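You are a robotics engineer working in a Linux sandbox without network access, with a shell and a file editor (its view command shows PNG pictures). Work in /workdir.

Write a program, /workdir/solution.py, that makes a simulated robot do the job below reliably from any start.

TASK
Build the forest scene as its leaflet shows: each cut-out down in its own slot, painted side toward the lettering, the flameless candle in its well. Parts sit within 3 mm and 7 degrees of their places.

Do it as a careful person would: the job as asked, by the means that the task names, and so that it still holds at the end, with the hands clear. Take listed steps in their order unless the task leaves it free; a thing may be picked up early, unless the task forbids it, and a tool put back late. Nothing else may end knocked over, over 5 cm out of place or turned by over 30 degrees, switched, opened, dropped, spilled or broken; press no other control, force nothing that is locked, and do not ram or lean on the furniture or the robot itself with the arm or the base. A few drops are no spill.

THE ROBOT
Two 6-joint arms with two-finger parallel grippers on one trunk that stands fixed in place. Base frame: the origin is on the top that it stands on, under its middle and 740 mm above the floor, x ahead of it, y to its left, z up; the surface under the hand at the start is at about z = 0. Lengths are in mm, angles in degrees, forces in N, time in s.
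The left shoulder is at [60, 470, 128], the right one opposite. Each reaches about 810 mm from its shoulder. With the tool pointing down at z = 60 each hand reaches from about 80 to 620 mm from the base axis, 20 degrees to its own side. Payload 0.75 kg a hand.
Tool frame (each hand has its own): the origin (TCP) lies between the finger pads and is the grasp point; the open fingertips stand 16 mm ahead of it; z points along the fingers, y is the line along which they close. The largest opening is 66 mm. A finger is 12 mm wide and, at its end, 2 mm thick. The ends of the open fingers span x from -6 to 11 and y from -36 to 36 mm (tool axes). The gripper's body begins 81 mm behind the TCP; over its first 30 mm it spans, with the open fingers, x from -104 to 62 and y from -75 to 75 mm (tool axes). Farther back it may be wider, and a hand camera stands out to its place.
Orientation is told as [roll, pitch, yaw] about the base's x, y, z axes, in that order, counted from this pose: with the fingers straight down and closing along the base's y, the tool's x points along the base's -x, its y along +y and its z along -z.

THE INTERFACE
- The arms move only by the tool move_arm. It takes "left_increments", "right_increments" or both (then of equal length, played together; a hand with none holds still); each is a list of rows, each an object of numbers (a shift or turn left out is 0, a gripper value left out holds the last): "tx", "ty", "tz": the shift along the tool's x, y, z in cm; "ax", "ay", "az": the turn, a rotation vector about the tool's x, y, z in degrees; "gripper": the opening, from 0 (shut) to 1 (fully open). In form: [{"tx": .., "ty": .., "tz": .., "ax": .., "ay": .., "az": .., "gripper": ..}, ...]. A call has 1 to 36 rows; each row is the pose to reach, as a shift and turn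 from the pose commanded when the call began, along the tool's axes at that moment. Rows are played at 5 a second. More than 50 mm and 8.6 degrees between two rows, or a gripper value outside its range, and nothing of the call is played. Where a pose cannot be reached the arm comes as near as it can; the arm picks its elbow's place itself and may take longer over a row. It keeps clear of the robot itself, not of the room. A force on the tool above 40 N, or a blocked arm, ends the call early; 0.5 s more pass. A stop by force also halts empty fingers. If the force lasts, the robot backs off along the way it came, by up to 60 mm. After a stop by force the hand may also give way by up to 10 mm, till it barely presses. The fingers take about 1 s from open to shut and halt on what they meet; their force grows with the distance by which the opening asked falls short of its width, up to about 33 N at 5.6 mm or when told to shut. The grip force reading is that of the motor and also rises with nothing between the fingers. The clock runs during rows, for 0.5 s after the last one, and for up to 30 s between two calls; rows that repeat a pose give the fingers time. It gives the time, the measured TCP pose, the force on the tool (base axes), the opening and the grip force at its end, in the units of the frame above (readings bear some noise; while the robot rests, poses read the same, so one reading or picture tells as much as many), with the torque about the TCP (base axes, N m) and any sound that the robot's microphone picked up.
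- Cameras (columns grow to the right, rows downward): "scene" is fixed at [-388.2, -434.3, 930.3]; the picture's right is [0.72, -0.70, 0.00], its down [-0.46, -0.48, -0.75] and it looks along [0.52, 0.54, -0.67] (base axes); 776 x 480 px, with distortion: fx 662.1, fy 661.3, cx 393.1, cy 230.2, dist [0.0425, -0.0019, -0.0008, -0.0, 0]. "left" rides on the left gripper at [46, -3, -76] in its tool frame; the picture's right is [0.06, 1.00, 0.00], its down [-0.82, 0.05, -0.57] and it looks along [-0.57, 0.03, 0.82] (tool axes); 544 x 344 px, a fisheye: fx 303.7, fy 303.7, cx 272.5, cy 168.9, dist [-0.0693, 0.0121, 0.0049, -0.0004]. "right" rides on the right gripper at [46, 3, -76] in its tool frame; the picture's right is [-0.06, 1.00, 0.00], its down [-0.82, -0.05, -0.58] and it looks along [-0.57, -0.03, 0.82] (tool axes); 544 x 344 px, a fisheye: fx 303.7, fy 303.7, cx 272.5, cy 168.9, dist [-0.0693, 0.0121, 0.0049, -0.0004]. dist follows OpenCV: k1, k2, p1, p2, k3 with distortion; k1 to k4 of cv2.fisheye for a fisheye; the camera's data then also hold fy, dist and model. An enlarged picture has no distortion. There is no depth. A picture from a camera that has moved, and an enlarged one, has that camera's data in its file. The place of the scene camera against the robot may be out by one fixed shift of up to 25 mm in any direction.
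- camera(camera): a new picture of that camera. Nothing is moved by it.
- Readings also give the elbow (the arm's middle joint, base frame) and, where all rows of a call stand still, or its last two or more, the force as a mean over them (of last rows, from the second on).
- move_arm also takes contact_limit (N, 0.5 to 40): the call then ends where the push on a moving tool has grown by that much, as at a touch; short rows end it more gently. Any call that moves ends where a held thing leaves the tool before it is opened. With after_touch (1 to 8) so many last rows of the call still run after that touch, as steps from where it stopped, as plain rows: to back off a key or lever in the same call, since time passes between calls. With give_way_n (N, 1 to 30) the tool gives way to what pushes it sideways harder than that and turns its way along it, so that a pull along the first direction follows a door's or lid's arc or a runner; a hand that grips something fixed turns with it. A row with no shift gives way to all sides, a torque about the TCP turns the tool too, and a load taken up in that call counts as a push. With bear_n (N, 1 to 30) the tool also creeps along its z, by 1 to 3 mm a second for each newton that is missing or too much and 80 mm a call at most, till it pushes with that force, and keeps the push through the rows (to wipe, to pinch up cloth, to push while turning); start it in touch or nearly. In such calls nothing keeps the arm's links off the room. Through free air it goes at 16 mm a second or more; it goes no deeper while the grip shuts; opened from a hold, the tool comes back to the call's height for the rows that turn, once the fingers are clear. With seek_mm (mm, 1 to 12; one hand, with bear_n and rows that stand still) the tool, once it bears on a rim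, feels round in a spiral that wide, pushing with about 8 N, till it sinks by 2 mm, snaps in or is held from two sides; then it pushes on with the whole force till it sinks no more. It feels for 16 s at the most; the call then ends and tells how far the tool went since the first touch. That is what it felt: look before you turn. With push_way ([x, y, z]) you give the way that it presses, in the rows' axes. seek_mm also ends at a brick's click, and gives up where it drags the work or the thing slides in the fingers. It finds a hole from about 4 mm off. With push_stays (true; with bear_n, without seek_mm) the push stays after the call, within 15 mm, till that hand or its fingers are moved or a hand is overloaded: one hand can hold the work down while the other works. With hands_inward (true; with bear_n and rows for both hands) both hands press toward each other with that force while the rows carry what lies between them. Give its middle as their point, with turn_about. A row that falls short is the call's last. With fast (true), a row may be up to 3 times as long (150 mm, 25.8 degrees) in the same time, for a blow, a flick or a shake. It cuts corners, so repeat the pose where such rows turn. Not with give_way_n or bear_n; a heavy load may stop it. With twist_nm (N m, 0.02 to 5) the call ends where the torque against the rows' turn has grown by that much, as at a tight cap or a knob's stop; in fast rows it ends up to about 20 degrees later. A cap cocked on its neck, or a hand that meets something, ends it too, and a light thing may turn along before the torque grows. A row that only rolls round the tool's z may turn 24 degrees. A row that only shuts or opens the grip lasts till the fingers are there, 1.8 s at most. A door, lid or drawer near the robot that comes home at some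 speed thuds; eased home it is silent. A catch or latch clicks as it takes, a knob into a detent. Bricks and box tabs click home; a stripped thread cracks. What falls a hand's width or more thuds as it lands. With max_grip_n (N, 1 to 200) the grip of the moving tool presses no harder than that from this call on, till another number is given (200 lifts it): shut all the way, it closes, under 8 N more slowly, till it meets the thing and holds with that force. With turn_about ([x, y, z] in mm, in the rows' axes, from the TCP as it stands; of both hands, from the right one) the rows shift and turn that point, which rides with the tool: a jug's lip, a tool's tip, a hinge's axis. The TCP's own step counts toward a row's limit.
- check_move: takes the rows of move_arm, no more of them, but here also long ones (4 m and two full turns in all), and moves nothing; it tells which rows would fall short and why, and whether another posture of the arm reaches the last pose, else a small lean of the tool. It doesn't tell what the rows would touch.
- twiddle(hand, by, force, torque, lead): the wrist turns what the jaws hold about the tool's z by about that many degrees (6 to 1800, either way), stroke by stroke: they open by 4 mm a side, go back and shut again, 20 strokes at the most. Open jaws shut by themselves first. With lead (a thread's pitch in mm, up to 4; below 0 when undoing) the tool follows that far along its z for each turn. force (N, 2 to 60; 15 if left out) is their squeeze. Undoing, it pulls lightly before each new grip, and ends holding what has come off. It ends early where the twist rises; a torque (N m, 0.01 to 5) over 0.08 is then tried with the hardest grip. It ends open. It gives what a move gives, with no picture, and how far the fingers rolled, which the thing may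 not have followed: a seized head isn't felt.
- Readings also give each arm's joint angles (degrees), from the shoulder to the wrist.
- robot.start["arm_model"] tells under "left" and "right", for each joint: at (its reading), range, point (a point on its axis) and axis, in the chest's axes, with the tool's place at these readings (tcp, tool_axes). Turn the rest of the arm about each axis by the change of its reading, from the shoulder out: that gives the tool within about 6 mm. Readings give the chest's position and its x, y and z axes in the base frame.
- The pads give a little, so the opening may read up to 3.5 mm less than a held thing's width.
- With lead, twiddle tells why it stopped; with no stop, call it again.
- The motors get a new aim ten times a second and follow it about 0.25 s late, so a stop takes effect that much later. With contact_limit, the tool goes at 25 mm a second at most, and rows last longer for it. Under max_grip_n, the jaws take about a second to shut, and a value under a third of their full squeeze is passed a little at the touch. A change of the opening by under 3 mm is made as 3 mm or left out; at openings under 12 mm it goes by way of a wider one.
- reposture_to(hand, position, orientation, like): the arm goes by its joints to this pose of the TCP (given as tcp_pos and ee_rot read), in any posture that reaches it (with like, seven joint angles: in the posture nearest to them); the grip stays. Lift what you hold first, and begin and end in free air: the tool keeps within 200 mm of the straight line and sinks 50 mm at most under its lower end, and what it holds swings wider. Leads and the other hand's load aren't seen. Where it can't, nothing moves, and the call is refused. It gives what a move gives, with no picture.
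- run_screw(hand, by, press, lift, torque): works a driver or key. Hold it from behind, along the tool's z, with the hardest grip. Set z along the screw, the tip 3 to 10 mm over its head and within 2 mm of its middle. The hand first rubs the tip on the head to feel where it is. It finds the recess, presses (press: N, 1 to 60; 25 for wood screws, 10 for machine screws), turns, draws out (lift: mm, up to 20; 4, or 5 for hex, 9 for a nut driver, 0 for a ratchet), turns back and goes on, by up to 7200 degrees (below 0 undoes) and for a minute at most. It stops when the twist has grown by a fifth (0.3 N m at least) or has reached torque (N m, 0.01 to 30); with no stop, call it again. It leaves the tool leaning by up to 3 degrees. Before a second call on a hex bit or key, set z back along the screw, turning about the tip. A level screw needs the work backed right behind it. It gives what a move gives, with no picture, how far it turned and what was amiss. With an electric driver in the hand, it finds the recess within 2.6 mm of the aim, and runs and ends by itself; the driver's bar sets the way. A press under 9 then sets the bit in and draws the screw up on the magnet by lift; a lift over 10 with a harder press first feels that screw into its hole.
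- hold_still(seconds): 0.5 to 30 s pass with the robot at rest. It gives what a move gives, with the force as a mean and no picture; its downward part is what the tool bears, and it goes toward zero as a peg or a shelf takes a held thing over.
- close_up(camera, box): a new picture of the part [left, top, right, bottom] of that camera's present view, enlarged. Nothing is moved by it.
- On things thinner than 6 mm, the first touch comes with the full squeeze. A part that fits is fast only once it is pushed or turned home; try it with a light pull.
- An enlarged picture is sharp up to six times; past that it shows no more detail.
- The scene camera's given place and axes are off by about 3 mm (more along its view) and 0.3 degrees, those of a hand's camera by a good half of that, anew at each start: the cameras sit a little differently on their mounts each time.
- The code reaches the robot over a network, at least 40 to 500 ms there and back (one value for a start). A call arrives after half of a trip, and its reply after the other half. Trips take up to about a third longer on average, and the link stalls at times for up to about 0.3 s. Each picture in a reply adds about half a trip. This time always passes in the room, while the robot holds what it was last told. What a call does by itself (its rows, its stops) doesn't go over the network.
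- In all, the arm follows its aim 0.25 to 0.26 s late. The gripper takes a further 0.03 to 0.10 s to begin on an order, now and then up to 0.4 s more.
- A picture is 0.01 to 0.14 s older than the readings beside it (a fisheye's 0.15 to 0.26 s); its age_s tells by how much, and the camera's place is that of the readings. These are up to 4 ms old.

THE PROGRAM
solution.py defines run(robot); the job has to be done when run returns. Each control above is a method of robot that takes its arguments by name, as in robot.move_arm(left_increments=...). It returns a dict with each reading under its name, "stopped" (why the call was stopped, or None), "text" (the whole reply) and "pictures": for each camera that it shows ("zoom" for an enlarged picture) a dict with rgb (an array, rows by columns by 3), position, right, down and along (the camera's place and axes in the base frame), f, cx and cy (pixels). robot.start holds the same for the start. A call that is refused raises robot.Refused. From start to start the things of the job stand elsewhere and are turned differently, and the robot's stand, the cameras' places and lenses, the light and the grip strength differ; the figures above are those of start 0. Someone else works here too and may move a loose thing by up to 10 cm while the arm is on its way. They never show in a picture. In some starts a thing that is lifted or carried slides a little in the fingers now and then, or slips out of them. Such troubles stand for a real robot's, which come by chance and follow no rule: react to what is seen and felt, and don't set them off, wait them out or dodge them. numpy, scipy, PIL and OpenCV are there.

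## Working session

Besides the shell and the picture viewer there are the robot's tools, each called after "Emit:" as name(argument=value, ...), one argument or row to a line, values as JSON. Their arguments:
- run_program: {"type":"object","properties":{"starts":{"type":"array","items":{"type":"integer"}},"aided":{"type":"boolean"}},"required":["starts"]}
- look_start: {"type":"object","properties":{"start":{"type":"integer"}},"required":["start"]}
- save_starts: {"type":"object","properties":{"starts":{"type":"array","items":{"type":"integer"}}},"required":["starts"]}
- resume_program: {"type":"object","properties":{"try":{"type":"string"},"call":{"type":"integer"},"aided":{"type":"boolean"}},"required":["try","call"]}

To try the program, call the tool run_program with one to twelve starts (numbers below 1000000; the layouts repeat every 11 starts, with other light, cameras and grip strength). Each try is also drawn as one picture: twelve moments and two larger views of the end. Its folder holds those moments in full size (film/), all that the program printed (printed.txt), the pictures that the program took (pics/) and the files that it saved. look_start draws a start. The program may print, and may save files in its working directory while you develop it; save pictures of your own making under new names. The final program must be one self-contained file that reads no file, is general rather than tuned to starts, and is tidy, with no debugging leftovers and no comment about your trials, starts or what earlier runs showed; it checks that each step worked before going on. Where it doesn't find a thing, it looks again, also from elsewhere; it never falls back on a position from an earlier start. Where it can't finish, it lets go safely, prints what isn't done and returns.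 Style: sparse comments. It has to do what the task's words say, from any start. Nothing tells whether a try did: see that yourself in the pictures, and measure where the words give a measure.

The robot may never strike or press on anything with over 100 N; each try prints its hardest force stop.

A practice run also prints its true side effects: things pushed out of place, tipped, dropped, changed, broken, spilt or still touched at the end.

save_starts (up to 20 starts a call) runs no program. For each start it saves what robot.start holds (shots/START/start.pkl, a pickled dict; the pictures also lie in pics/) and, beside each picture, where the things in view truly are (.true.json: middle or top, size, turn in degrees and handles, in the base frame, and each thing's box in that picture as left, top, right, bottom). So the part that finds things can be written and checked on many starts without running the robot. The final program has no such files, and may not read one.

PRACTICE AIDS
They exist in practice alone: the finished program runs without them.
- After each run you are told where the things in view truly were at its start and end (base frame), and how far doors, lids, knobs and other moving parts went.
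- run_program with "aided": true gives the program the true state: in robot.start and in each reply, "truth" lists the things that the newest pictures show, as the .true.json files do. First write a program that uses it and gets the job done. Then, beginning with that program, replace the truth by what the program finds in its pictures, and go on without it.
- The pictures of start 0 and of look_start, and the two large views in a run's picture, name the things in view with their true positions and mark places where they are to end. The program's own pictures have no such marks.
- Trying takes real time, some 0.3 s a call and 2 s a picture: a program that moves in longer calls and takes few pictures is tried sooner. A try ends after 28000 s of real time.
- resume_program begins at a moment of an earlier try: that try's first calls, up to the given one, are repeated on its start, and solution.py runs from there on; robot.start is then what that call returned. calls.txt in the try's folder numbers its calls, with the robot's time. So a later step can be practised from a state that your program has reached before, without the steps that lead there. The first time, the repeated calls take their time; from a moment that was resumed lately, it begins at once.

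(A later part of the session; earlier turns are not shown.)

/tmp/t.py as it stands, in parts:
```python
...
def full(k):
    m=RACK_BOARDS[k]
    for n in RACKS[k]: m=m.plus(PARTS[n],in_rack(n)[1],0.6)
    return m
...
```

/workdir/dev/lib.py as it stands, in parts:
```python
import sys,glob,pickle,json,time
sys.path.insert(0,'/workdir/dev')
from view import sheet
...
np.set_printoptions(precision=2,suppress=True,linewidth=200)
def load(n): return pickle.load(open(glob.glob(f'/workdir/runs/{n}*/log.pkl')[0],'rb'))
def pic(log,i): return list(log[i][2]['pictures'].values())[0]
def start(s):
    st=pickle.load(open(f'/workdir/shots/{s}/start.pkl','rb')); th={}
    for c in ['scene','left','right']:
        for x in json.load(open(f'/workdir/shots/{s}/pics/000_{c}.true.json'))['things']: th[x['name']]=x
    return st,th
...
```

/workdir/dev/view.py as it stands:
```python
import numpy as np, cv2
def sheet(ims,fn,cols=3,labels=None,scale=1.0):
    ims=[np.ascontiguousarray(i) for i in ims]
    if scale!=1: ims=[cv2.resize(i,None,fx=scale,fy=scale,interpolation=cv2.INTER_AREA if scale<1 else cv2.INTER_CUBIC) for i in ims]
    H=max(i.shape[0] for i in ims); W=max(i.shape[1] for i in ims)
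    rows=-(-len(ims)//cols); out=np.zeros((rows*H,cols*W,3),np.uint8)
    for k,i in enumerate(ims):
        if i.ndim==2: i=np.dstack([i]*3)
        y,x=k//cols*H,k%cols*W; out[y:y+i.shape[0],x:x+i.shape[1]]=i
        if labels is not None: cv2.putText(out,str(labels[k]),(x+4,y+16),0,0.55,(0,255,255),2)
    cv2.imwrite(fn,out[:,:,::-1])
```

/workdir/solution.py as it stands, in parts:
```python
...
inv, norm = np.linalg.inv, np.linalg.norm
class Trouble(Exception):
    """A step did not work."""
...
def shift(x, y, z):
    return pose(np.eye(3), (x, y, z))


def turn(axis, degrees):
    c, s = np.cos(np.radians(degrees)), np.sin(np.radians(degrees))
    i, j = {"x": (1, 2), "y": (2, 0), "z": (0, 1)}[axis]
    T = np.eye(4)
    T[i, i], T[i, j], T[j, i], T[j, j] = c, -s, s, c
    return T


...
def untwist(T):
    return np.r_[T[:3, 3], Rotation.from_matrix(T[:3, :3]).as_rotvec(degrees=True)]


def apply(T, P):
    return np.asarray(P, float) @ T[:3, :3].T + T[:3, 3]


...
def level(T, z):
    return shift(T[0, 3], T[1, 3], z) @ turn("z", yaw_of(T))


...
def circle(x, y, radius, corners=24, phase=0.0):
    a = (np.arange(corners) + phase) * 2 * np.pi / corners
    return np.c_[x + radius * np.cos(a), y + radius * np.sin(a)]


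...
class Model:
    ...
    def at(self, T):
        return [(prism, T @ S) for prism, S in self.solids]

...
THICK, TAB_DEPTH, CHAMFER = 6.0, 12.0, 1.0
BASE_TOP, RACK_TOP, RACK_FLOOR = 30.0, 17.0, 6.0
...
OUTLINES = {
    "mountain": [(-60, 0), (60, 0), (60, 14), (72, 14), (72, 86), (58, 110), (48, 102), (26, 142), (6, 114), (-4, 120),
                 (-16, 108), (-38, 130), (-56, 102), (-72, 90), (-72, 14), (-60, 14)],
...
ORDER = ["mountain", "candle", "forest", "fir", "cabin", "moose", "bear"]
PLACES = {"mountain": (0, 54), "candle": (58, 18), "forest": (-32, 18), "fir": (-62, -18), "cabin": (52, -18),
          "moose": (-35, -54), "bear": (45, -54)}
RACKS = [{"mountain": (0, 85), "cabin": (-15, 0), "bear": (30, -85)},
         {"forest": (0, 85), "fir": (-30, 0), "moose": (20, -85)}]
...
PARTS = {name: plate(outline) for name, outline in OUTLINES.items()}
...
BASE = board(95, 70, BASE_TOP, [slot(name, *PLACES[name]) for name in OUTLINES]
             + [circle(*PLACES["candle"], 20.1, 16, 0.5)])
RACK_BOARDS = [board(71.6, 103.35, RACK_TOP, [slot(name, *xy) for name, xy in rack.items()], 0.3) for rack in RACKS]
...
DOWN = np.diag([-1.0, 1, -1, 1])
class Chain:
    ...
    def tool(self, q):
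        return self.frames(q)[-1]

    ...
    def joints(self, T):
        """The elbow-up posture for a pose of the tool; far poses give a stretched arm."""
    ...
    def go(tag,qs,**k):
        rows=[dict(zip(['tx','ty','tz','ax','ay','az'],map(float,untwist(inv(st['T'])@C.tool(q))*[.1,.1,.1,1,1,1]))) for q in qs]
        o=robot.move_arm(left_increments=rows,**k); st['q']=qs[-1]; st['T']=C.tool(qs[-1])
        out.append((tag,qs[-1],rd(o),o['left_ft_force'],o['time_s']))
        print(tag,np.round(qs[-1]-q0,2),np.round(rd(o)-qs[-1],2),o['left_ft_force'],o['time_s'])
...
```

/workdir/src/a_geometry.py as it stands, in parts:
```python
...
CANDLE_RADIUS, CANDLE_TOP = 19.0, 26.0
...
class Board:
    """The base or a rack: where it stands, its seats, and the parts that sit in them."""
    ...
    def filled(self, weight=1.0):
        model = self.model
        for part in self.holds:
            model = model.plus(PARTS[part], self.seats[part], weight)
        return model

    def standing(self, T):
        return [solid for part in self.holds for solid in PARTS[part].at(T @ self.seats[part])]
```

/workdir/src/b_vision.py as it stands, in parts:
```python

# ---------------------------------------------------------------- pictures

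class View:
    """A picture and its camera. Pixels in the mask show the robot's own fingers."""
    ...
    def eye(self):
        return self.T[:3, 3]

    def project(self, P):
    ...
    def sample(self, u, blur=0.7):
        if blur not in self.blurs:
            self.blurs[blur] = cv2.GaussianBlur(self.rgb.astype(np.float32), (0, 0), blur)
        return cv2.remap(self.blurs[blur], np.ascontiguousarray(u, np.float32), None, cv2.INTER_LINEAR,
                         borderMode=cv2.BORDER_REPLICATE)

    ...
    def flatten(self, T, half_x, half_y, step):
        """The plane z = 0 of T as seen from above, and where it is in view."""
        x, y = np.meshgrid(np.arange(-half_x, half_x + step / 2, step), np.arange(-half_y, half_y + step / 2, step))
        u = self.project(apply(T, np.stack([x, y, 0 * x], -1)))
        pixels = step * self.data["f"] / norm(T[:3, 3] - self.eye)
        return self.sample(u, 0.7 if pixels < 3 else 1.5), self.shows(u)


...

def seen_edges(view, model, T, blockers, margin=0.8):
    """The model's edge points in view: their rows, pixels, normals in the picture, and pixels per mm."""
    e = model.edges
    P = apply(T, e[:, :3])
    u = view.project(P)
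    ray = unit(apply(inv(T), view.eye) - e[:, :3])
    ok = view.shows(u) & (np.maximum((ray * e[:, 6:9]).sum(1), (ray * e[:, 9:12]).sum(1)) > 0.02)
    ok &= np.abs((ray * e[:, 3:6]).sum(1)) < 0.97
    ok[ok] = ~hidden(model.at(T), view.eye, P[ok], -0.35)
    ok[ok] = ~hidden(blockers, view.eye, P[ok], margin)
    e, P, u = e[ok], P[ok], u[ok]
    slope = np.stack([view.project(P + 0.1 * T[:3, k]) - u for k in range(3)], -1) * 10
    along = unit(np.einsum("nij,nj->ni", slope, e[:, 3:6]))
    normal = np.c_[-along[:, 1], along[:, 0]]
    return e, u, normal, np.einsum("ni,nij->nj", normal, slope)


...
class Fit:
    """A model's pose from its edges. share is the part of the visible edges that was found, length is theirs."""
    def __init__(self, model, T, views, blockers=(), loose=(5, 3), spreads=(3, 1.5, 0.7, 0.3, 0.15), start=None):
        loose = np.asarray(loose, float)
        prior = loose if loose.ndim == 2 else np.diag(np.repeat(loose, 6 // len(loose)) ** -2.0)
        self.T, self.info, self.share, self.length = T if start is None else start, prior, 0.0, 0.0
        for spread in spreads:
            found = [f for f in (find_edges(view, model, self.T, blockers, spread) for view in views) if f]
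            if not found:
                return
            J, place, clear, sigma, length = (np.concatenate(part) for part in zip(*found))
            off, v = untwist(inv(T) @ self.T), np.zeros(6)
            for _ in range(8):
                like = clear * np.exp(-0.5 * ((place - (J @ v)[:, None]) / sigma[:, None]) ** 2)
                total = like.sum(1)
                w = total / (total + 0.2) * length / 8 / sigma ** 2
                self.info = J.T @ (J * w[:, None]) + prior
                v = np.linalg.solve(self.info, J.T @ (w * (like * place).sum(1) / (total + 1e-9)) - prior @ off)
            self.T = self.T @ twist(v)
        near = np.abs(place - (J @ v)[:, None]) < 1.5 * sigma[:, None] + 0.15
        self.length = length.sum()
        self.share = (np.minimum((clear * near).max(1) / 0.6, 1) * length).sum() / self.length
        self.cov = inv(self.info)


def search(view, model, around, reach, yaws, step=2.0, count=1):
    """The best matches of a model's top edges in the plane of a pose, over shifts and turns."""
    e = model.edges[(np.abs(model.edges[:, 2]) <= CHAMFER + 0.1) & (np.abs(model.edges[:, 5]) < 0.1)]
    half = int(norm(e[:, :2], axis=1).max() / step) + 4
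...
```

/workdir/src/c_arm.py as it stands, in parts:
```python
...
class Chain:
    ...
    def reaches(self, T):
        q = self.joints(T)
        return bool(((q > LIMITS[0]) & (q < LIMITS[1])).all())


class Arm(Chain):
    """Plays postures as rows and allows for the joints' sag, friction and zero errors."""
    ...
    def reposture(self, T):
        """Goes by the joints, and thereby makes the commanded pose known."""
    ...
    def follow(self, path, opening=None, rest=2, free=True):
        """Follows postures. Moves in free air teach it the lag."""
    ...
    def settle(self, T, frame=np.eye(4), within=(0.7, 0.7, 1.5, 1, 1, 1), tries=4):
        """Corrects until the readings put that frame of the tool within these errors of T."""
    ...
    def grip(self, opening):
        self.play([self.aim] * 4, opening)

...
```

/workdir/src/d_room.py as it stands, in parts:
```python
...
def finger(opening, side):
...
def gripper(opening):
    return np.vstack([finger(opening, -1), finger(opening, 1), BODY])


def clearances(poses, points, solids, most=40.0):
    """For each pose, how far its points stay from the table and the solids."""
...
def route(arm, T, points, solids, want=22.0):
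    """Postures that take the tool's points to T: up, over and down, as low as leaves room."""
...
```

```bash
cd /workdir; cat > src/e_job.py <<'E'


# ---------------------------------------------------------------- the job

# where the finger pads may go on each cut-out (x, z), the best place first
PADS = {"mountain": [(0, 84), (0, 100)], "forest": [(-21, 68), (-21, 76), (19, 66)], "fir": [(0, 62), (0, 70), (0, 80)],
        "cabin": [(0, 54), (2, 62)], "moose": [(-8, 43), (-14, 44), (0, 46)], "bear": [(4, 37), (-6, 37)]}
AREA, AREA_SIZE = shift(230, 150, 0), (280, 480)
NEAR_BOX = [187, 0, 357, 170]


def heights(T, steps):
    return [shift(0, 0, h) @ T for h in steps]


def grasps(name):
    """Poses of the tool on a part, each with its demerit."""
    off = DOWN @ shift(*-PAD)
    if name == "candle":
        return [(shift(0, 0, CANDLE_TOP - 3) @ turn("y", lean) @ off, 0.08 * abs(lean)) for lean in range(-32, 33, 8)]
    return [(shift(x, 0, z) @ turn("y", lean) @ turn("z", side) @ off, 0.1 * abs(lean) + k)
            for k, (x, z) in enumerate(PADS[name]) for lean in (0, 9, -9, 18, -18, 27, -27) for side in (0, 180)]


def thickness(name):
    return 2 * CANDLE_RADIUS if name == "candle" else THICK


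def overhead(name, grasp):
    """How far above a grasp the fingertips are clear of the part."""
    return PARTS[name].points(9)[:, 2].max() - apply(grasp, finger(20, 1))[:, 2].min() + 14


def flame_colour(view, T):
    top = view.sample(view.project(apply(T, np.c_[circle(0, 0, 14), np.full(24, CANDLE_TOP)]))[None])[0]
    flame = view.sample(view.project(apply(T, [(0, 0, CANDLE_TOP + z) for z in (6, 9, 12)]))[None])[0]
    top, flame = np.median(top, 0), np.median(flame, 0)
    return top.min() > 0.65 * top.max() and flame[2] / flame[0] < 0.75 * top[2] / top[0]


def white_discs(view, around, reach, count=4):
    """Where something white and round stands out."""
    image, ok = view.flatten(shift(0, 0, CANDLE_TOP) @ around, *reach, 2.0)
    white = np.log(image.min(2) + 15)
    radius = 2 * np.hypot(*np.mgrid[-16:17, -16:17])
    disc, ring = ((band / band.sum()).astype(np.float32) for band in ((radius > 7) & (radius < 17), abs(radius - 28) < 4))
    score = (cv2.filter2D(white, -1, disc) - cv2.filter2D(white, -1, ring) + 0.5 * cv2.filter2D(white, -1, disc)) * ok
    spots = []
    for _ in range(count):
        i, j = cv2.minMaxLoc(score)[3]
        spots.append(around @ shift(2 * i - reach[0], 2 * j - reach[1], 0))
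        cv2.circle(score, (i, j), 15, 0, -1)
    return spots


class Job:
    def __init__(self, robot):
        self.robot, self.arm = robot, Arm(robot, "left")
        self.base = Board("base", BASE, BASE_TOP, PLACES, TAB_DEPTH)
        self.racks = [Board("rack", model, RACK_TOP, rack, RACK_TOP - RACK_FLOOR, rack)
                      for model, rack in zip(RACK_BOARDS, RACKS)]
        self.loose = {}
        self.held, self.hold = None, None
        self.scene_shift = np.eye(4)

    # ---- moving

    def solids(self, without=None):
        out = list(FIXTURES)
        for board in [self.base, *self.racks]:
            if board.T is not None:
                out += board.model.at(board.T)
                out += [s for part in board.holds if part != without for s in PARTS[part].at(board.T @ board.seats[part])]
        return out + [s for part, T in self.loose.items() if part != without for s in PARTS[part].at(T)]

    def travel(self, T, opening=None):
        points = gripper(max(self.arm.width, opening or 0))
        if self.held:
            points = np.vstack([points, apply(self.hold, PARTS[self.held].points(5))])
        if not self.arm.reaches(T):
            raise Trouble("a place is out of reach")
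        if not self.arm.follow(route(self.arm, T, points, self.solids()) or [self.arm.joints(T)], opening, rest=3):
            raise Trouble("the arm was stopped on its way")

    def lookout(self, P, distance=320, swing=0):
        """A pose of the tool whose camera has P in the free part of its view."""
        azimuth = np.degrees(np.arctan2(*(P[:2] - self.arm.shoulder[:2])[::-1]))
        for lean in range(0, 50, 8):
            T = shift(*P) @ turn("z", azimuth + swing) @ turn("y", -lean) @ DOWN
            T = T @ shift(0.36 * distance - 46, 0, 77 - 0.93 * distance)
            T[2, 3] = max(T[2, 3], 205)
            if self.arm.reaches(shift(0, 0, 25) @ T):
                break
        return T

    # ---- finding

    def scene(self):
        return View(self.robot.camera(camera="scene")["pictures"]["scene"], self.scene_shift)

    def spot(self, view, board, around, reach, yaws, loose=(20, 20, 20, 0.4, 0.4, 4)):
        model = board.filled()
        hits = search(view, board.model, level(around, board.top), reach, yaws, 2.5, 3 if board is self.base else 6)
        return max((Fit(model, T, [view], (), loose, (5, 3, 1.5, 0.8)) for T in hits), key=Fit.merit)

    def survey(self):
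        """Finds the boards, and from how they look from several places the joints' zero errors."""
        scene, sightings = self.scene(), []
        rough = {board: self.spot(scene, board, AREA, AREA_SIZE, range(0, 360, 4)) for board in [self.base, *self.racks]}
        for board, swing in ((self.racks[1], 0), (self.base, -35), (self.base, 35), (self.racks[0], 0)):
            guess = rough[board].T if board.T is None else board.T
            self.travel(self.lookout(guess[:3, 3], swing=swing), 66)
            view = self.arm.look()
            fit = self.spot(view, board, guess, 70, range(-12, 13, 3), (20, 5))
            fit = Fit(board.filled(), fit.T, [view], (), (20, 5), (1.5, 0.7, 0.3))
            if fit.merit() < 0.6:
                raise Trouble("the %s is not found" % board.name)
            sightings.append((board, self.arm.read, inv(view.tool) @ fit.T))
            board.T = level(fit.T, board.top)
            self.calibrate(sightings)
        self.scene_shift = shift(*(self.base.T - rough[self.base].T)[:3, 3])

    def calibrate(self, sightings):
        boards = list({board: 0 for board, _, _ in sightings})

        def places(x):
            return {b: b.T @ shift(*v[:2], 0) @ turn("z", v[2]) for b, v in zip(boards, x[6:].reshape(-1, 3))}

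        def misfit(x):
            T = places(x)
            off = [untwist(inv(T[b]) @ self.arm.tool(read + x[:6]) @ seen) for b, read, seen in sightings]
            return np.r_[(np.array(off) / (2, 2, 2, 0.5, 0.5, 0.4)).ravel(), x[:6] / (0.1, 1, 1, 3, 3, 3)]

        x = least_squares(misfit, np.r_[self.arm.offset, np.zeros(3 * len(boards))], loss="soft_l1").x
        for board, T in places(x).items():
            board.T = T
        self.arm.goal = self.arm.goal + x[:6] - self.arm.offset
        self.arm.offset = x[:6]

    def spot_candle(self, view, around, reach):
        fits = [Fit(PARTS["candle"], T, [view], (), (10, 10, 3, 0.5, 0.5, 0.1), (3, 1.5, 0.7))
                for T in white_discs(view, around, reach)]
        return sorted(fits, key=lambda fit: -fit.share - flame_colour(view, fit.T))

    def find_candle(self):
        for guess in self.spot_candle(self.scene(), AREA, AREA_SIZE)[:2]:
            self.travel(self.lookout(guess.T[:3, 3], 280), 66)
            view = self.arm.look()
            fit = self.spot_candle(view, level(guess.T, 0), (130, 130))[0]
            if fit.share > 0.6 and flame_colour(view, fit.T):
                self.loose["candle"] = shift(*fit.T[:2, 3], 0)
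                return
        raise Trouble("the candle is not found")

    def sight(self, board, views, T, loose=(4, 1.2)):
        """A board's pose as it is seen from here."""
        blockers = [s for other in [self.base, *self.racks] if other is not board for s in other.standing(other.T)]
        if self.held:
            blockers += PARTS[self.held].at(views[0].tool @ self.hold)
        if board is self.base:
            return Fit(board.model, T, views, blockers + board.standing(T), loose)
        return Fit(board.filled(), T, views, blockers, loose)

    # ---- choosing a grasp

    def room(self, name, T, opening, steps):
        """Merit of a place for the tool, from its room on the way down; None if it is out of reach."""
        poses = heights(T, steps)
        if all(self.arm.reaches(pose) for pose in heights(T, (-6, steps[-1] + 10))):
            gap = clearances(poses, gripper(opening), self.solids(name), 12).min()
            return min(gap, 10) / 2 + 2 * min(gap - 3, 0)

    def best_place(self, name, T, grasp, opening, steps):
        turns = [turn("z", a) for a in range(0, 360, 15)] if name == "candle" else [np.eye(4)]
        rated = [(self.room(name, T @ S @ grasp, opening, steps), S) for S in turns]
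        return max((r for r in rated if r[0] is not None), key=lambda r: r[0], default=(-np.inf, None))

    def choose(self, name, source):
        target, options = self.base.T @ self.base.seats[name], []
        for grasp, demerit in grasps(name):
            here, S = self.best_place(name, source, grasp, thickness(name) + 18, (0, 20, overhead(name, grasp)))
            if S is not None:
                there, U = self.best_place(name, target, grasp, thickness(name) + 5, (4, 14, 30, 60, 100))
                outlook = -np.sign(grasp[0, 0] * PLACES[name][0]) * (name != "candle")
                options.append((here + there - demerit - outlook, grasp, S, U))
        merit, *choice = max(options, key=lambda option: option[0], default=(-np.inf,))
        if merit < -15:
            raise Trouble("there is no room to grasp the " + name)
        return choice

    # ---- picking

    def take(self, name):
        arm, rack = self.arm, next((rack for rack in self.racks if name in rack.holds), None)
        source = rack.T @ rack.seats[name] if rack else self.loose[name]
        grasp, S, self.turned = self.choose(name, source)
        source, above = source @ S, overhead(name, grasp)

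        def measure(views):
            if rack:
                fit = self.sight(rack, views, source @ inv(rack.seats[name]))
                return fit, fit.T @ rack.seats[name]
            fit = Fit(PARTS[name], source, views, (), (4, 4, 3, 0.7, 0.7, 0.1))
            return fit, fit.T

        self.travel(shift(0, 0, above) @ source @ grasp, thickness(name) + 26)
        for height in (above, 8):
            fit, source = measure([arm.look()])
            if fit.share < 0.4:
                raise Trouble("the %s is not where it was" % name)
            arm.go(shift(0, 0, min(height, 8) if height > 8 else 0) @ source @ grasp, thickness(name) + 18)
        arm.settle(source @ grasp, within=(1.2, 0.9, 2, 0.6, 1, 0.6))
        arm.grip(0)
        if abs(arm.width - thickness(name) + 1) > 3:
            raise Trouble("the grip on the %s failed" % name)
        views = [arm.look(), arm.look(NEAR_BOX)]
        fit, source = measure(views)
        self.held, self.hold = name, inv(views[0].tool) @ source
        self.note('rack hold', untwist(inv(self.hold) @ inv(grasp)))
        self.nominal = inv(grasp)
        if rack:
            rack.holds.remove(name)
        else:
            del self.loose[name]
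        self.check_hold(views)
        arm.goal = arm.q
        arm.go(shift(0, 0, 32) @ arm.T, step=6)
        self.check_hold([arm.look(NEAR_BOX)])

    def check_hold(self, views):
        T = views[0].tool @ self.hold
        pad = apply(inv(self.hold), PAD)
        A = np.eye(6)
        A[:3, 3:] = np.radians(np.cross(np.eye(3), pad)).T
        fit = Fit(PARTS[self.held], T, views[-1:], (), A.T @ np.diag(np.array([1.5, 1, 1.5, 0.7, 1.5, 0.7]) ** -2.0) @ A, (1.5, 0.7, 0.3, 0.15, 0.1))
        self.note('hold', untwist(inv(inv(views[0].tool) @ fit.T) @ self.nominal), np.sqrt(np.diag(fit.cov)))
        return inv(views[0].tool) @ fit.T

    # ---- placing

    def put(self, name):
        arm, base = self.arm, self.base
        seat, seen = base.seats[name] @ self.turned, base.T

        def tool_at(height):
            return seen @ seat @ shift(0, 0, TAB_DEPTH + height) @ inv(self.hold)

        def error():
            return untwist(inv(seen @ seat @ shift(0, 0, TAB_DEPTH)) @ arm.T @ self.hold)

        def look(near=True):
            views = [arm.look()] + ([arm.look(NEAR_BOX)] if near else [])
            fit = self.sight(base, views, seen)
            if fit.share < 0.4:
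                raise Trouble("the base is not where it was")
            if near:
                self.hold = self.check_hold(views)
            return fit.T

        self.travel(tool_at(150 if base.holds else 60))
        seen = look(False)
        arm.go(tool_at(18), step=16)
        seen = look()
        self.note('at 18', error())
        self.side_view(name, seen @ seat)
        arm.go(tool_at(4), step=4)
        for _ in range(2):
            arm.settle(tool_at(3) @ self.hold, self.hold, (0.5, 0.35, 1.5, 1, 0.7, 0.3), 5)
            self.note('settled', error())
            seen = look()
            self.note('seen', error())
            if (np.abs(error()[[0, 1, 5]]) < (0.8, 0.5, 0.4)).all():
                break
        arm.go(tool_at(-6), step=1.5, free=False)
        self.note('pressed', error())
        for k in range(5):
            if error()[2] < -3:
                break
            seen = look()
            self.note('stuck', error())
            r = 1.5 + 0.7 * k
            arm.follow([arm.joints(seen @ seat @ shift(r * np.cos(a), r * np.sin(a), TAB_DEPTH - 6) @ inv(self.hold))
                        for a in np.linspace(0, 2 * np.pi, 12)] + [arm.joints(tool_at(-6))], free=False)
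            self.note('wiggled', error())
        arm.go(tool_at(-9 if name == "candle" else -15), step=2, free=False)
        self.note('home', error())
        seen = look()
        self.note('home seen', error())
        arm.grip(thickness(name) + 6)
        self.held = None
        base.holds.append(name)
        base.T = level(seen, base.top)
        arm.goal = arm.q
        arm.go(shift(0, 0, overhead(name, inv(self.hold)) + 10) @ arm.T, step=8)

    def work(self):
        other = Arm(self.robot, "right")
        if other.T[1, 3] > -400:
            other.reposture(shift(300, -480, 300) @ DOWN)
        self.arm.reposture(shift(0, 0, 20) @ self.arm.T)
        self.survey()
        for name in ORDER:
            if name == "candle":
                self.find_candle()
            self.take(name)
            self.put(name)
        self.travel(self.lookout(self.base.T[:3, 3], 400), 66)
        self.arm.look()


def run(robot):
    Job(robot).work()
E
python3 - <<'E'
s=open('/workdir/src/b_vision.py').read()
s=s.replace('''        self.cov = inv(self.info)
''','''        self.cov = inv(self.info)

    def merit(self):
        """The share, marked down where little is in view."""
        return self.share * self.length / (self.length + 60)
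''')
open('/workdir/src/b_vision.py','w').write(s)
E
cat > src/z_debug.py <<'E'


# ---- development only
import pickle, os, traceback, time
np.set_printoptions(precision=2, suppress=True, linewidth=220, formatter={'float': lambda v: f'{v:6.2f}'})
DBG = {'n': 0, 'fits': [], 'log': [], 'draw': True}


def _show(T): return f'{T[:3,3]} {Rotation.from_matrix(T[:3,:3]).as_euler("xyz",degrees=True)}'


def _note(self, *a): print(f'[{len(DBG["log"])-1}]', *a, flush=True)


Job.note = _note


def _side(self, name, T):
    v = View(self.robot.start['pictures']['scene'], self.scene_shift)
    P = T[:3, 3] + [0, 0, 55]
    u = v.project(P); r = 130 * v.data['f'] / norm(P - v.eye)
    self.robot.close_up(camera='scene', box=[float(x) for x in (u[0] - r * 1.2, u[1] - r * .75, u[0] + r * 1.2, u[1] + r * .75)])


Job.side_view = _side
_fit = Fit.__init__


def _fit2(self, model, T, views, blockers=(), *a, **k):
    _fit(self, model, T, views, blockers, *a, **k)
    DBG['fits'].append((len(DBG['log']) - 1, self, model, T, views, blockers))
    who = next((n for n, m in [('base', BASE), *PARTS.items()] if m is model), 'model')
    print(f'   fit[{len(DBG["log"])-1}] {who:8s} share {self.share:.2f} len {self.length:4.0f} moved {untwist(inv(T)@self.T)} at {_show(self.T)}')


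Fit.__init__ = _fit2
_cal = Job.calibrate


def _cal2(self, s):
    _cal(self, s); self.note('offset', self.arm.offset, [_show(b.T) for b in (self.base, *self.racks) if b.T is not None])


Job.calibrate = _cal2
_choose = Job.choose


def _choose2(self, name, *a, **k):
    t = time.process_time(); c = _choose(self, name, *a, **k); self.note('====', name, 'grasp', _show(c[0] @ DOWN), 'cpu %.1f' % (time.process_time() - t)); return c


Job.choose = _choose2


class _Rec:
    def __init__(s, robot):
        s.r = robot; s.start = robot.start; s.Refused = robot.Refused; DBG['log'].append(('start', {}, robot.start))

    def __getattr__(s, n):
        f = getattr(s.r, n)

        def g(**k):
            try:
                o = f(**k)
            except s.Refused as e:
                DBG['log'].append((n, k, str(e))); print('REFUSED', n, e); raise
            DBG['log'].append((n, k, o))
            if o.get('stopped') or 'reach' in o['text'] or 'sound' in o['text'].lower():
                print(f'[{len(DBG["log"])-1}] !!', o['stopped'], [l for l in o['text'].split('\n') if not l.startswith(('left_', 'right_', 'chest', 'time_s', 'left joints'))])
            return o
        return g


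_run = run


def run(robot):
    try:
        _run(_Rec(robot))
    finally:
        print('cpu', time.process_time())
        if not getattr(robot, 'replay', False): pickle.dump(DBG['log'], open('log.pkl', 'wb'))
E
cat > dev/build.sh <<'E'
#!/bin/bash
cd /workdir
if [ "$1" = final ]; then cat src/[a-y]_*.py > solution.py; else cat src/*.py > solution.py; fi
python3 -c "import ast;ast.parse(open('solution.py').read())"
E
chmod +x dev/build.sh; dev/build.sh
```

```text
(no output)
```

Emit:
run_program(
  starts=[4],
  aided=true,
)

```text
start 4: the program ran to its end; ended at 401 s after 252 calls; force stops 0; side effects: none; picture: runs/010_start4/film.png
truly, at the start (base frame, mm): slotted scene base middle [177.0, 212.0, 15.0], turned -38.0 degrees; mountain cut-out middle [375.0, 400.0, 77.0], turned -90.0 degrees; forest cut-out middle [375.0, 0.0, 58.0], turned -90.0 degrees; fir cut-out middle [290.0, 30.0, 59.0], turned -90.0 degrees; cabin cut-out middle [290.0, 415.0, 45.0], turned -90.0 degrees; moose cut-out middle [205.0, -22.0, 41.0], turned -90.0 degrees; bear cut-out middle [205.0, 372.0, 30.0], turned -90.0 degrees; flameless candle middle [347.0, 166.0, 23.0], turned -108.0 degrees; brass thumb nut middle [250.0, -441.0, 124.0], turned -69.0 degrees; clamping flange middle [250.0, -441.0, 109.0], turned -90.0 degrees; tan bristle ring middle [250.0, -440.0, 94.0], turned -90.0 degrees; buff middle [250.0, -440.0, 76.0], turned -90.0 degrees; black bristle ring middle [250.0, -441.0, 58.0], turned -90.0 degrees; black bristle ring middle [250.0, -441.0, 40.0], turned -90.0 degrees; brushroll stand middle [250.0, -441.0, 65.0], turned -90.0 degrees; brushroll leaflet middle [544.0, -300.0, 133.0], turned -90.0 degrees
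truly, at the end (base frame, mm): slotted scene base middle [177.0, 212.0, 15.0], turned -38.0 degrees; mountain cut-out middle [210.0, 255.0, 95.0], turned -37.0 degrees; forest cut-out middle [163.0, 246.0, 70.0], turned -37.0 degrees; fir cut-out middle [117.0, 236.0, 71.0], turned -38.0 degrees; cabin cut-out middle [207.0, 166.0, 57.0], turned -38.0 degrees; moose cut-out middle [119.0, 189.0, 53.0], turned -38.0 degrees; bear cut-out middle [179.0, 143.0, 42.0], turned -38.0 degrees; flameless candle middle [234.0, 191.0, 41.0], turned 65.0 degrees; brass thumb nut middle [250.0, -441.0, 124.0], turned -69.0 degrees; clamping flange middle [250.0, -441.0, 109.0], turned -90.0 degrees; tan bristle ring middle [250.0, -440.0, 94.0], turned -90.0 degrees; buff middle [250.0, -440.0, 76.0], turned -90.0 degrees; black bristle ring middle [250.0, -441.0, 58.0], turned -90.0 degrees; black bristle ring middle [250.0, -441.0, 40.0], turned -90.0 degrees; brushroll stand middle [250.0, -441.0, 65.0], turned -90.0 degrees; brushroll leaflet middle [544.0, -300.0, 133.0], turned -90.0 degrees
.24   6.48] [ -4.22  -1.06 -90.11]
[222] hold [ -0.12   1.42  -1.09   2.07   0.56  -0.11] [  0.17   0.42   0.69   0.43   0.22   0.63]
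   fit[224] bear     share 0.91 len   70 moved [ -0.87   0.20   0.71   0.43   1.20   0.29] at [203.47 369.62  40.92] [ -3.57   0.32 -90.42]
[224] hold [  1.03   1.19  -1.77   1.81  -1.01  -0.07] [  0.20   0.54   0.97   0.61   0.23   0.63]
   fit[228] base     share 0.85 len  297 moved [  0.20  -0.04   0.48  -1.28   0.15   0.09] at [177.47 209.82  30.48] [ -1.28   0.16 -38.12]
   fit[231] base     share 0.89 len  215 moved [ -1.51   0.30  -0.81   0.21  -0.05  -0.01] at [176.45 210.98  29.66] [ -1.07   0.10 -38.13]
   fit[231] bear     share 0.90 len   70 moved [ -0.61   0.14  -0.70   0.32   0.62   0.21] at [179.01 141.10  47.59] [ -0.97   0.78 -38.13]
[231] hold [  0.73   1.26  -0.37   1.91  -0.43  -0.00] [  0.19   0.54   0.90   0.61   0.23   0.63]
[231] at 18 [ -0.31   0.45  17.27   0.16   0.79   0.01]
[234] settled [  0.35  -0.15   2.17   0.15   0.29   0.10]
   fit[236] base     share 0.95 len  200 moved [ -0.74   0.11   0.02   0.07   0.01  -0.07] at [175.94 211.52  29.68] [ -1.00   0.12 -38.20]
   fit[236] bear     share 0.89 len   70 moved [ -0.08   0.14  -0.56   0.26  -0.09   0.20] at [178.83 140.47  32.07] [ -0.74   0.22 -37.78]
[236] hold [  0.81   1.12   0.18   1.65  -0.34  -0.20] [  0.18   0.54   0.85   0.61   0.23   0.63]
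[236] seen [  1.07  -0.06   1.68   0.33   0.18   0.38]
[241] settled [ -0.89  -0.91   2.47   0.34   0.29  -0.12]
   fit[243] base     share 0.87 len  270 moved [  0.43  -0.27   0.29   0.09   0.02   0.08] at [176.11 211.05  29.98] [ -0.91   0.14 -38.13]
   fit[243] bear     share 0.85 len   70 moved [ -0.07   0.16  -0.33   0.28  -0.05   0.16] at [177.03 140.97  33.00] [ -0.45   0.25 -38.12]
[243] hold [  0.88   0.96   0.51   1.37  -0.30  -0.37] [  0.19   0.54   0.91   0.60   0.24   0.63]
[243] seen [ -1.46  -0.53   1.95   0.53   0.21  -0.04]
[244] pressed [ -0.22  -0.27  -5.73  -0.19  -0.15   0.06]
[245] home [  0.22  -0.88 -12.43  -0.19  -0.15   0.06]
   fit[247] base     share 0.92 len  211 moved [ -0.50  -0.15  -0.29   0.07   0.06   0.05] at [175.62 211.24  29.69] [ -0.84   0.20 -38.07]
   fit[247] bear     share 0.78 len   70 moved [  0.03   0.18   0.21   0.29   0.12   0.19] at [177.60 139.78  18.22] [ -0.91   0.08 -37.90]
[247] hold [  0.86   0.77   0.29   1.08  -0.42  -0.55] [  0.22   0.54   0.93   0.60   0.31   0.63]
[247] home seen [  0.71  -0.60 -11.81   0.04  -0.09   0.20]
cpu 13.76079817
```

```bash
cd /workdir; grep -v "   fit" runs/010_start4/printed.txt | cut -c1-200
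```

```text
[4] offset [ -0.00   0.45   0.26   0.02  -0.32  -0.00] ['[288.77  -4.52  17.00] [  0.00   0.00 -92.62]']
[6] offset [  0.00   0.47   0.20   0.05  -0.21  -0.00] ['[175.74 211.31  30.00] [  0.00   0.00 -40.42]', '[288.37  -4.20  17.00] [  0.00   0.00 -92.63]']
[8] offset [ -0.00   0.44   0.24   0.10  -0.14   2.45] ['[178.25 211.03  30.00] [  0.00   0.00 -38.02]', '[290.27  -1.67  17.00] [  0.00   0.00 -90.19]']
[10] offset [  0.00   0.43   0.29   0.14  -0.32   2.40] ['[178.30 209.97  30.00] [  0.00   0.00 -38.06]', '[291.50 400.55  17.00] [  0.00   0.00 -90.32]', '[290.35  -2.78  17.00] [  0.00   0.00 -90.24
[10] ==== mountain grasp [  3.50   0.00  92.00] [  0.00   0.00   0.00] cpu 0.1
[18] rack hold [ -0.17  -0.26  -1.86  -0.02  -0.09   0.28]
[18] hold [ -1.20  -0.02  -1.93   0.10   0.35   0.30] [  1.15   0.99   0.42   0.52   0.50   0.46]
[20] hold [  0.70  -0.44  -1.39  -0.18  -0.47   0.04] [  1.06   0.99   0.40   0.52   0.45   0.46]
[25] hold [ -3.51   0.11   2.61  -0.16   1.50   0.12] [  1.44   0.92   0.48   0.51   0.63   0.44]
[25] at 18 [  2.67   0.06  13.32  -0.02  -1.45   0.37]
[28] settled [ -0.19  -0.35   2.98   0.03  -0.06   0.07]
[30] hold [ -2.46  -0.27   4.46  -0.22   0.95  -0.03] [  1.15   0.90   0.44   0.50   0.51   0.44]
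[30] seen [ -0.82  -0.25   0.22  -0.33   0.77   0.13]
[32] settled [  0.26  -0.25   2.68  -0.06   0.16   0.12]
[34] hold [ -2.37  -0.27   4.67  -0.21   0.90  -0.06] [  1.16   0.90   0.44   0.50   0.51   0.44]
[34] seen [  0.18  -0.38   1.71  -0.29   0.38   0.05]
[35] pressed [  3.19  -0.42  -3.64  -0.03  -0.53  -0.03]
[36] home [  4.65  -0.67  -7.66   0.06  -0.84  -0.13]
[38] hold [ -1.76  -0.32   3.26  -0.38  -0.45   0.02] [  2.00   1.02   0.65   0.50   1.05   0.40]
[38] home seen [  4.04  -0.03  -5.43   0.53   0.32  -0.07]
[43] ==== candle grasp [  5.57   0.00  29.73] [  0.00  16.00   0.00] cpu 0.9
[52] rack hold [  0.11  -0.05  -1.21   0.03   0.41  -0.10]
[52] hold [  0.02  -0.09  -1.23  -0.01   0.56  -0.06] [  0.59   0.28   0.37   0.66   1.39   0.67]
[54] hold [  0.03  -0.08  -1.18   0.01   0.53  -0.07] [  0.59   0.28   0.37   0.66   1.39   0.67]
[60] hold [ -0.00  -0.27  -0.71  -0.21   0.71  -0.10] [  0.60   0.28   0.38   0.67   1.40   0.67]
[60] at 18 [  0.82   1.64  16.95  -0.29  -0.68   0.14]
[64] settled [  0.34  -0.25   2.78  -0.08   0.01   0.07]
[66] hold [ -0.12  -0.16  -1.10  -0.16   0.92  -0.04] [  0.60   0.28   0.37   0.67   1.41   0.67]
[66] seen [  1.12   0.53   1.76  -0.90  -0.36  -0.38]
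[71] settled [ -0.20  -0.65   2.62  -0.61   0.04   0.12]
[73] hold [ -0.26  -0.17  -0.98  -0.07   1.19  -0.01] [  0.59   0.28   0.37   0.67   1.40   0.67]
[73] seen [ -0.05  -0.61   2.77  -0.53  -0.18   0.15]
[74] pressed [  0.26   0.80  -4.92  -0.23   0.10  -0.14]
[75] home [  0.57   0.72  -8.20  -0.23   0.10  -0.04]
[77] hold [ -0.27  -0.22  -0.77  -0.16   1.31   0.01] [  0.59   0.28   0.37   0.67   1.41   0.67]
[77] home seen [  0.38   1.32  -8.57   0.17  -0.15  -0.18]
[79] ==== forest grasp [-21.51   0.00  76.72] [  0.00 -27.00   0.00] cpu 0.1
[89] rack hold [  0.05   0.07  -0.04   0.26  -0.16  -0.02]
[89] hold [ -1.06   0.47   0.90   0.74   0.17  -0.05] [  0.49   0.26   0.95   0.19   0.73   0.22]
[91] hold [ -1.09   0.43   0.98   0.56   0.16   0.10] [  0.49   0.27   0.97   0.19   0.75   0.22]
[96] hold [ -1.18   1.73   0.68   0.73   0.38   1.40] [  0.49   0.28   0.96   0.20   0.73   0.24]
[96] at 18 [  0.52  -2.13  20.54  -0.65  -0.61  -1.33]
[103] settled [  0.77   1.33   4.76   0.37  -0.14  -0.03]
[105] hold [ -1.19   1.67   1.11   0.74   0.15   1.45] [  0.54   0.25   0.93   0.20   0.74   0.21]
[105] seen [  1.06   1.49   3.05  -1.16   0.04  -0.08]
[110] settled [ -0.57   0.59   2.42  -0.88   0.23   0.06]
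[112] hold [ -1.06   1.60   1.37   0.71  -0.01   1.31] [  0.54   0.26   0.94   0.20   0.74   0.22]
[112] seen [ -0.43   0.81   2.45   0.09   0.41   0.21]
[113] pressed [  2.03  -2.41  -2.04   0.05  -0.59  -0.28]
[115] hold [ -0.06   0.58   1.62  -0.30  -0.78   1.58] [  0.56   0.25   0.93   0.19   0.76   0.21]
[115] stuck [  1.17  -1.30  -2.30   1.12   0.37  -0.62]
[116] wiggled [  1.77  -1.00  -2.91  -0.22  -0.39  -0.22]
[118] hold [ -0.17  -0.05   1.78  -0.49  -0.88   1.24] [  0.59   0.31   0.96   0.20   0.78   0.27]
[118] stuck [  1.82  -0.04  -2.70   0.24  -0.65   0.32]
[119] wiggled [  0.96   0.14  -5.58   0.15   0.05  -0.12]
[120] home [  1.59  -0.53 -12.97   0.14  -0.45  -0.42]
[122] hold [  0.57   0.76   1.73  -0.35  -1.37   2.09] [  0.79   0.24   0.94   0.20   0.83   0.21]
[122] home seen [  0.79  -1.43 -12.71   0.17   0.01  -1.32]
[124] ==== fir grasp [  3.50   0.00  88.00] [  0.00   0.00   0.00] cpu 0.2
[132] rack hold [ -0.44   0.23  -1.09   0.11   0.40   0.29]
[132] hold [ -1.45   0.04  -3.57  -0.03   1.72  -0.17] [  0.17   0.09   0.92   0.09   0.31   0.23]
[134] hold [ -1.50   0.00  -3.08  -0.04   1.69  -0.18] [  0.18   0.09   0.95   0.09   0.31   0.24]
[139] hold [ -1.66  -0.04   0.71   0.16   1.12   0.19] [  0.19   0.09   0.93   0.10   0.33   0.24]
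[139] at 18 [  3.50   0.50  18.46  -0.56  -0.47   0.02]
[143] settled [ -0.12  -0.16   2.45   0.27  -0.00   0.02]
[145] hold [ -1.65  -0.02   1.56   0.19   0.86   0.40] [  0.17   0.09   0.93   0.10   0.32   0.22]
[145] seen [ -0.77  -0.14   1.82  -0.17   0.17  -0.37]
[146] pressed [  1.34  -0.69  -3.21  -0.09  -0.33  -0.17]
[147] home [  0.32  -0.36 -13.37   0.33  -0.05   0.03]
[149] hold [ -1.10  -0.28   1.68  -0.02   0.43   0.61] [  0.17   0.09   0.93   0.09   0.31   0.22]
[149] home seen [ -0.18   0.32 -13.72   0.63   0.22  -0.12]
[151] ==== cabin grasp [ -0.86   0.00  62.69] [  0.00 -18.00 180.00] cpu 0.1
[160] rack hold [ -0.09   0.31  -0.82   0.23   0.08  -0.20]
[160] hold [ -0.90   0.63  -3.10   0.51  -0.03  -0.29] [  0.18   0.28   0.56   0.15   0.29   0.48]
[162] hold [ -0.90   0.31  -3.05   0.24  -0.02  -0.33] [  0.18   0.28   0.56   0.14   0.29   0.48]
[169] hold [ -0.87   0.12  -3.10   0.01  -0.07  -0.44] [  0.20   0.28   0.57   0.14   0.30   0.48]
[169] at 18 [  3.28  -0.56  22.53   0.02  -0.78   0.40]
[172] settled [  0.03   0.06   2.64  -0.04  -0.08  -0.07]
[174] hold [ -1.26   0.29  -3.88   0.11  -0.22  -0.47] [  0.19   0.28   0.57   0.14   0.29   0.48]
[174] seen [  0.45  -0.33   3.10   0.30   0.09  -0.14]
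[175] pressed [  0.30   0.28  -6.08   0.01  -0.00  -0.14]
[176] home [  1.08  -0.30  -8.96  -0.29  -0.19  -0.05]
[178] hold [ -0.55  -0.58  -3.66  -0.37  -0.61  -0.32] [  0.18   0.28   0.57   0.14   0.29   0.48]
[178] home seen [  0.51   0.51  -8.81   0.25   0.07  -0.18]
[180] ==== moose grasp [ -2.20   0.00  49.53] [  0.00  18.00   0.00] cpu 0.2
[190] rack hold [  0.08   1.35  -3.19   1.27  -0.01  -0.12]
[190] hold [  0.27   1.04  -2.72   1.03  -0.29   0.01] [  0.19   0.45   1.08   0.38   0.25   0.63]
[192] hold [  0.28   1.06  -2.65   1.06  -0.31   0.02] [  0.19   0.44   1.04   0.38   0.25   0.63]
[197] hold [  0.25   1.26  -2.69   1.27  -0.28   0.02] [  0.19   0.66   0.98   0.66   0.26   0.63]
[197] at 18 [  3.28   0.18  18.89  -0.16   0.78  -0.04]
[200] settled [  0.27  -0.33   2.90  -0.08   0.07  -0.07]
[202] hold [  0.28   1.66  -2.75   1.66  -0.31   0.09] [  0.19   0.45   0.88   0.39   0.25   0.63]
[202] seen [  0.43  -0.70   2.70  -0.59  -0.00  -0.08]
[205] settled [  0.35   0.28   4.40  -0.21  -0.22  -0.10]
[207] hold [  0.02   1.12  -1.83   1.29  -0.04   0.13] [  0.19   0.45   0.89   0.39   0.25   0.63]
[207] seen [  0.39   0.95   3.58   0.17  -0.51  -0.10]
[208] pressed [  0.25  -0.05  -5.91  -0.02  -0.31  -0.14]
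[209] home [  0.35  -1.36  -9.20  -0.39  -0.29  -0.01]
[211] hold [  0.37   1.24  -1.84   1.04  -0.30   0.30] [  0.19   0.44   0.94   0.38   0.25   0.63]
[211] home seen [  0.06  -1.53  -9.88   0.16  -0.20  -0.18]
[213] ==== bear grasp [  0.50   0.00  45.00] [  0.00   0.00 180.00] cpu 0.2
[222] rack hold [  0.11   1.41  -1.07   2.23   0.19   0.19]
[222] hold [ -0.12   1.42  -1.09   2.07   0.56  -0.11] [  0.17   0.42   0.69   0.43   0.22   0.63]
[224] hold [  1.03   1.19  -1.77   1.81  -1.01  -0.07] [  0.20   0.54   0.97   0.61   0.23   0.63]
[231] hold [  0.73   1.26  -0.37   1.91  -0.43  -0.00] [  0.19   0.54   0.90   0.61   0.23   0.63]
[231] at 18 [ -0.31   0.45  17.27   0.16   0.79   0.01]
[234] settled [  0.35  -0.15   2.17   0.15   0.29   0.10]
[236] hold [  0.81   1.12   0.18   1.65  -0.34  -0.20] [  0.18   0.54   0.85   0.61   0.23   0.63]
[236] seen [  1.07  -0.06   1.68   0.33   0.18   0.38]
[241] settled [ -0.89  -0.91   2.47   0.34   0.29  -0.12]
[243] hold [  0.88   0.96   0.51   1.37  -0.30  -0.37] [  0.19   0.54   0.91   0.60   0.24   0.63]
[243] seen [ -1.46  -0.53   1.95   0.53   0.21  -0.04]
[244] pressed [ -0.22  -0.27  -5.73  -0.19  -0.15   0.06]
[245] home [  0.22  -0.88 -12.43  -0.19  -0.15   0.06]
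[247] hold [  0.86   0.77   0.29   1.08  -0.42  -0.55] [  0.22   0.54   0.93   0.60   0.31   0.63]
[247] home seen [  0.71  -0.60 -11.81   0.04  -0.09   0.20]
cpu 13.76079817
```

View /workdir/runs/010_start4/film.png

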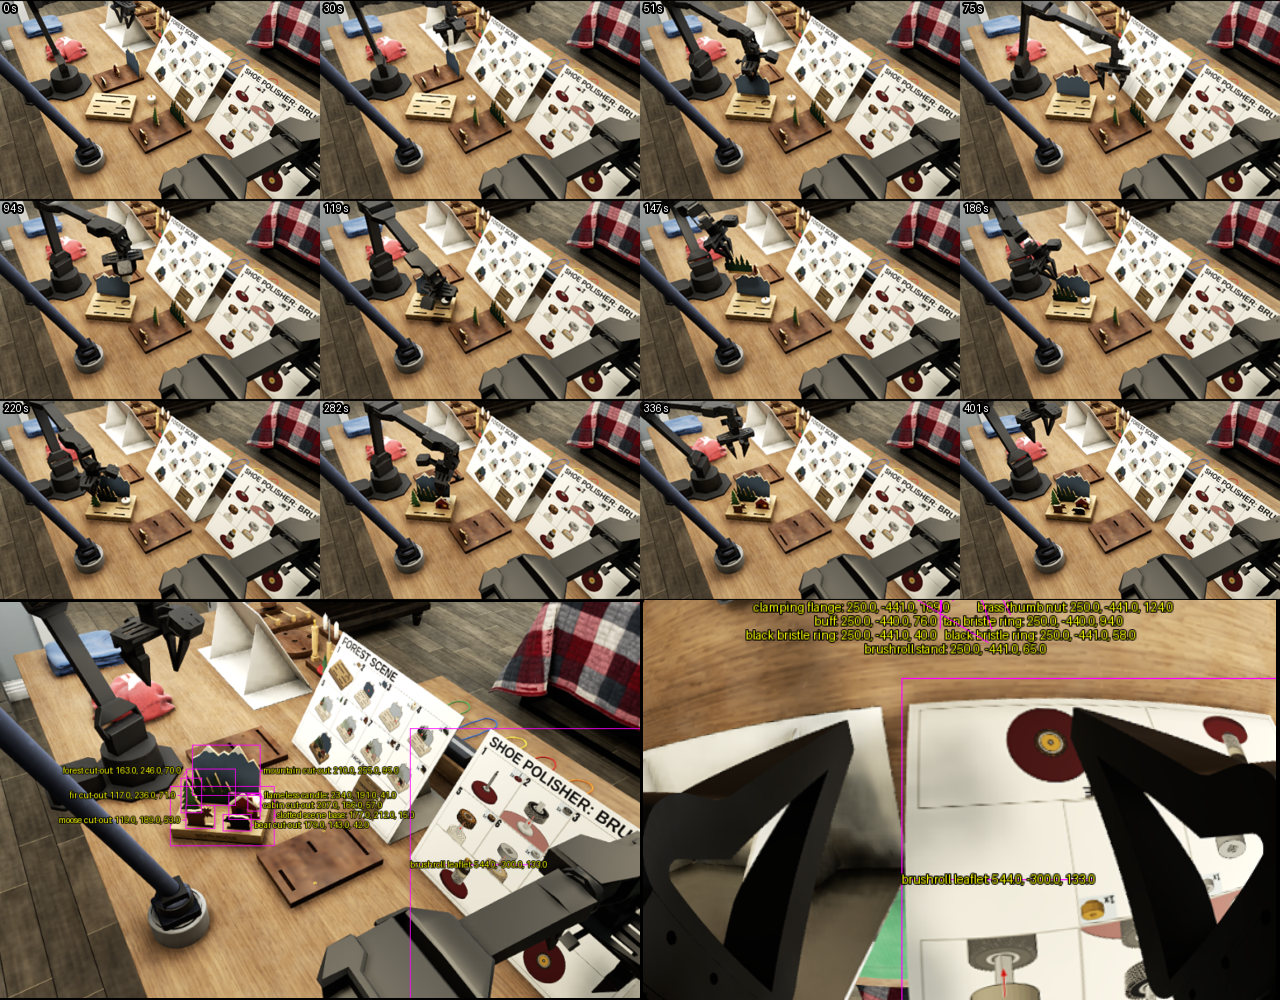

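```bash
cd /workdir; python3 - <<'E'
s=open('src/z_debug.py').read()
s=s.replace("DBG = {","""_out = open('debug.txt' if __name__ != 'replay' else '/tmp/debug.txt', 'w')
_print = print


def dbg(*a): _print(*a, file=_out, flush=True)


DBG = {""")
s=s.replace("def _note(self, *a): print(f'[{len(DBG[\"log\"])-1}]', *a, flush=True)","def _note(self, *a): dbg(f'[{len(DBG[\"log\"])-1}]', *a)")
s=s.replace("    print(f'   fit","    dbg(f'   fit")
s=s.replace("                print(f'[{len","                dbg(f'[{len").replace("print('REFUSED'","dbg('REFUSED'")
open('src/z_debug.py','w').write(s)
E
dev/build.sh
cat > dev/replay.py <<'E'
import sys,glob,pickle,numpy as np,cv2
sys.path.insert(0,'/workdir/dev')
from view import sheet
class End(BaseException): pass
class Replay:
    replay=True
    class Refused(Exception): pass
    def __init__(s,log): s.log=log; s.i=0; s.start=log[0][2]
    def __getattr__(s,n):
        def g(**k):
            s.i+=1
            if s.i>=len(s.log) or s.log[s.i][0]!=n or s.log[s.i][1].get('camera')!=k.get('camera'): print('diverged at',s.i,n); raise End
            if isinstance(s.log[s.i][2],str): raise s.Refused(s.log[s.i][2])
            return s.log[s.i][2]
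        return g
def replay(n,own=True,upto=None):
    d=glob.glob(f'/workdir/runs/{n}*')[0]; log=pickle.load(open(d+'/log.pkl','rb'))[:upto]
    src=open(d+'/solution.py').read() if own else ''.join(open(f).read() for f in sorted(glob.glob('/workdir/src/*.py')))
    G={'__name__':'replay'}; exec(compile(src,'sol','exec'),G)
    try: G['run'](Replay(log))
    except End: pass
    except Exception as e: print('ended',repr(e))
    return G,log
def draw(G,f,k=-1,prior=False):
    i,fit,model,T0,views,blockers=f; v=views[k]; im=v.rgb.copy()
    cs,_=cv2.findContours(v.mask,cv2.RETR_LIST,cv2.CHAIN_APPROX_SIMPLE); cv2.drawContours(im,cs,-1,(255,0,255),1)
    for T,col in ([(T0,(255,0,0))] if prior else [])+[(fit.T,(0,255,0))]:
        for x in G['seen_edges'](v,model,T,blockers)[1]: cv2.circle(im,(int(x[0]*16),int(x[1]*16)),14,col,-1,cv2.LINE_AA,4)
    return im
E
```

```text
(no output)
```

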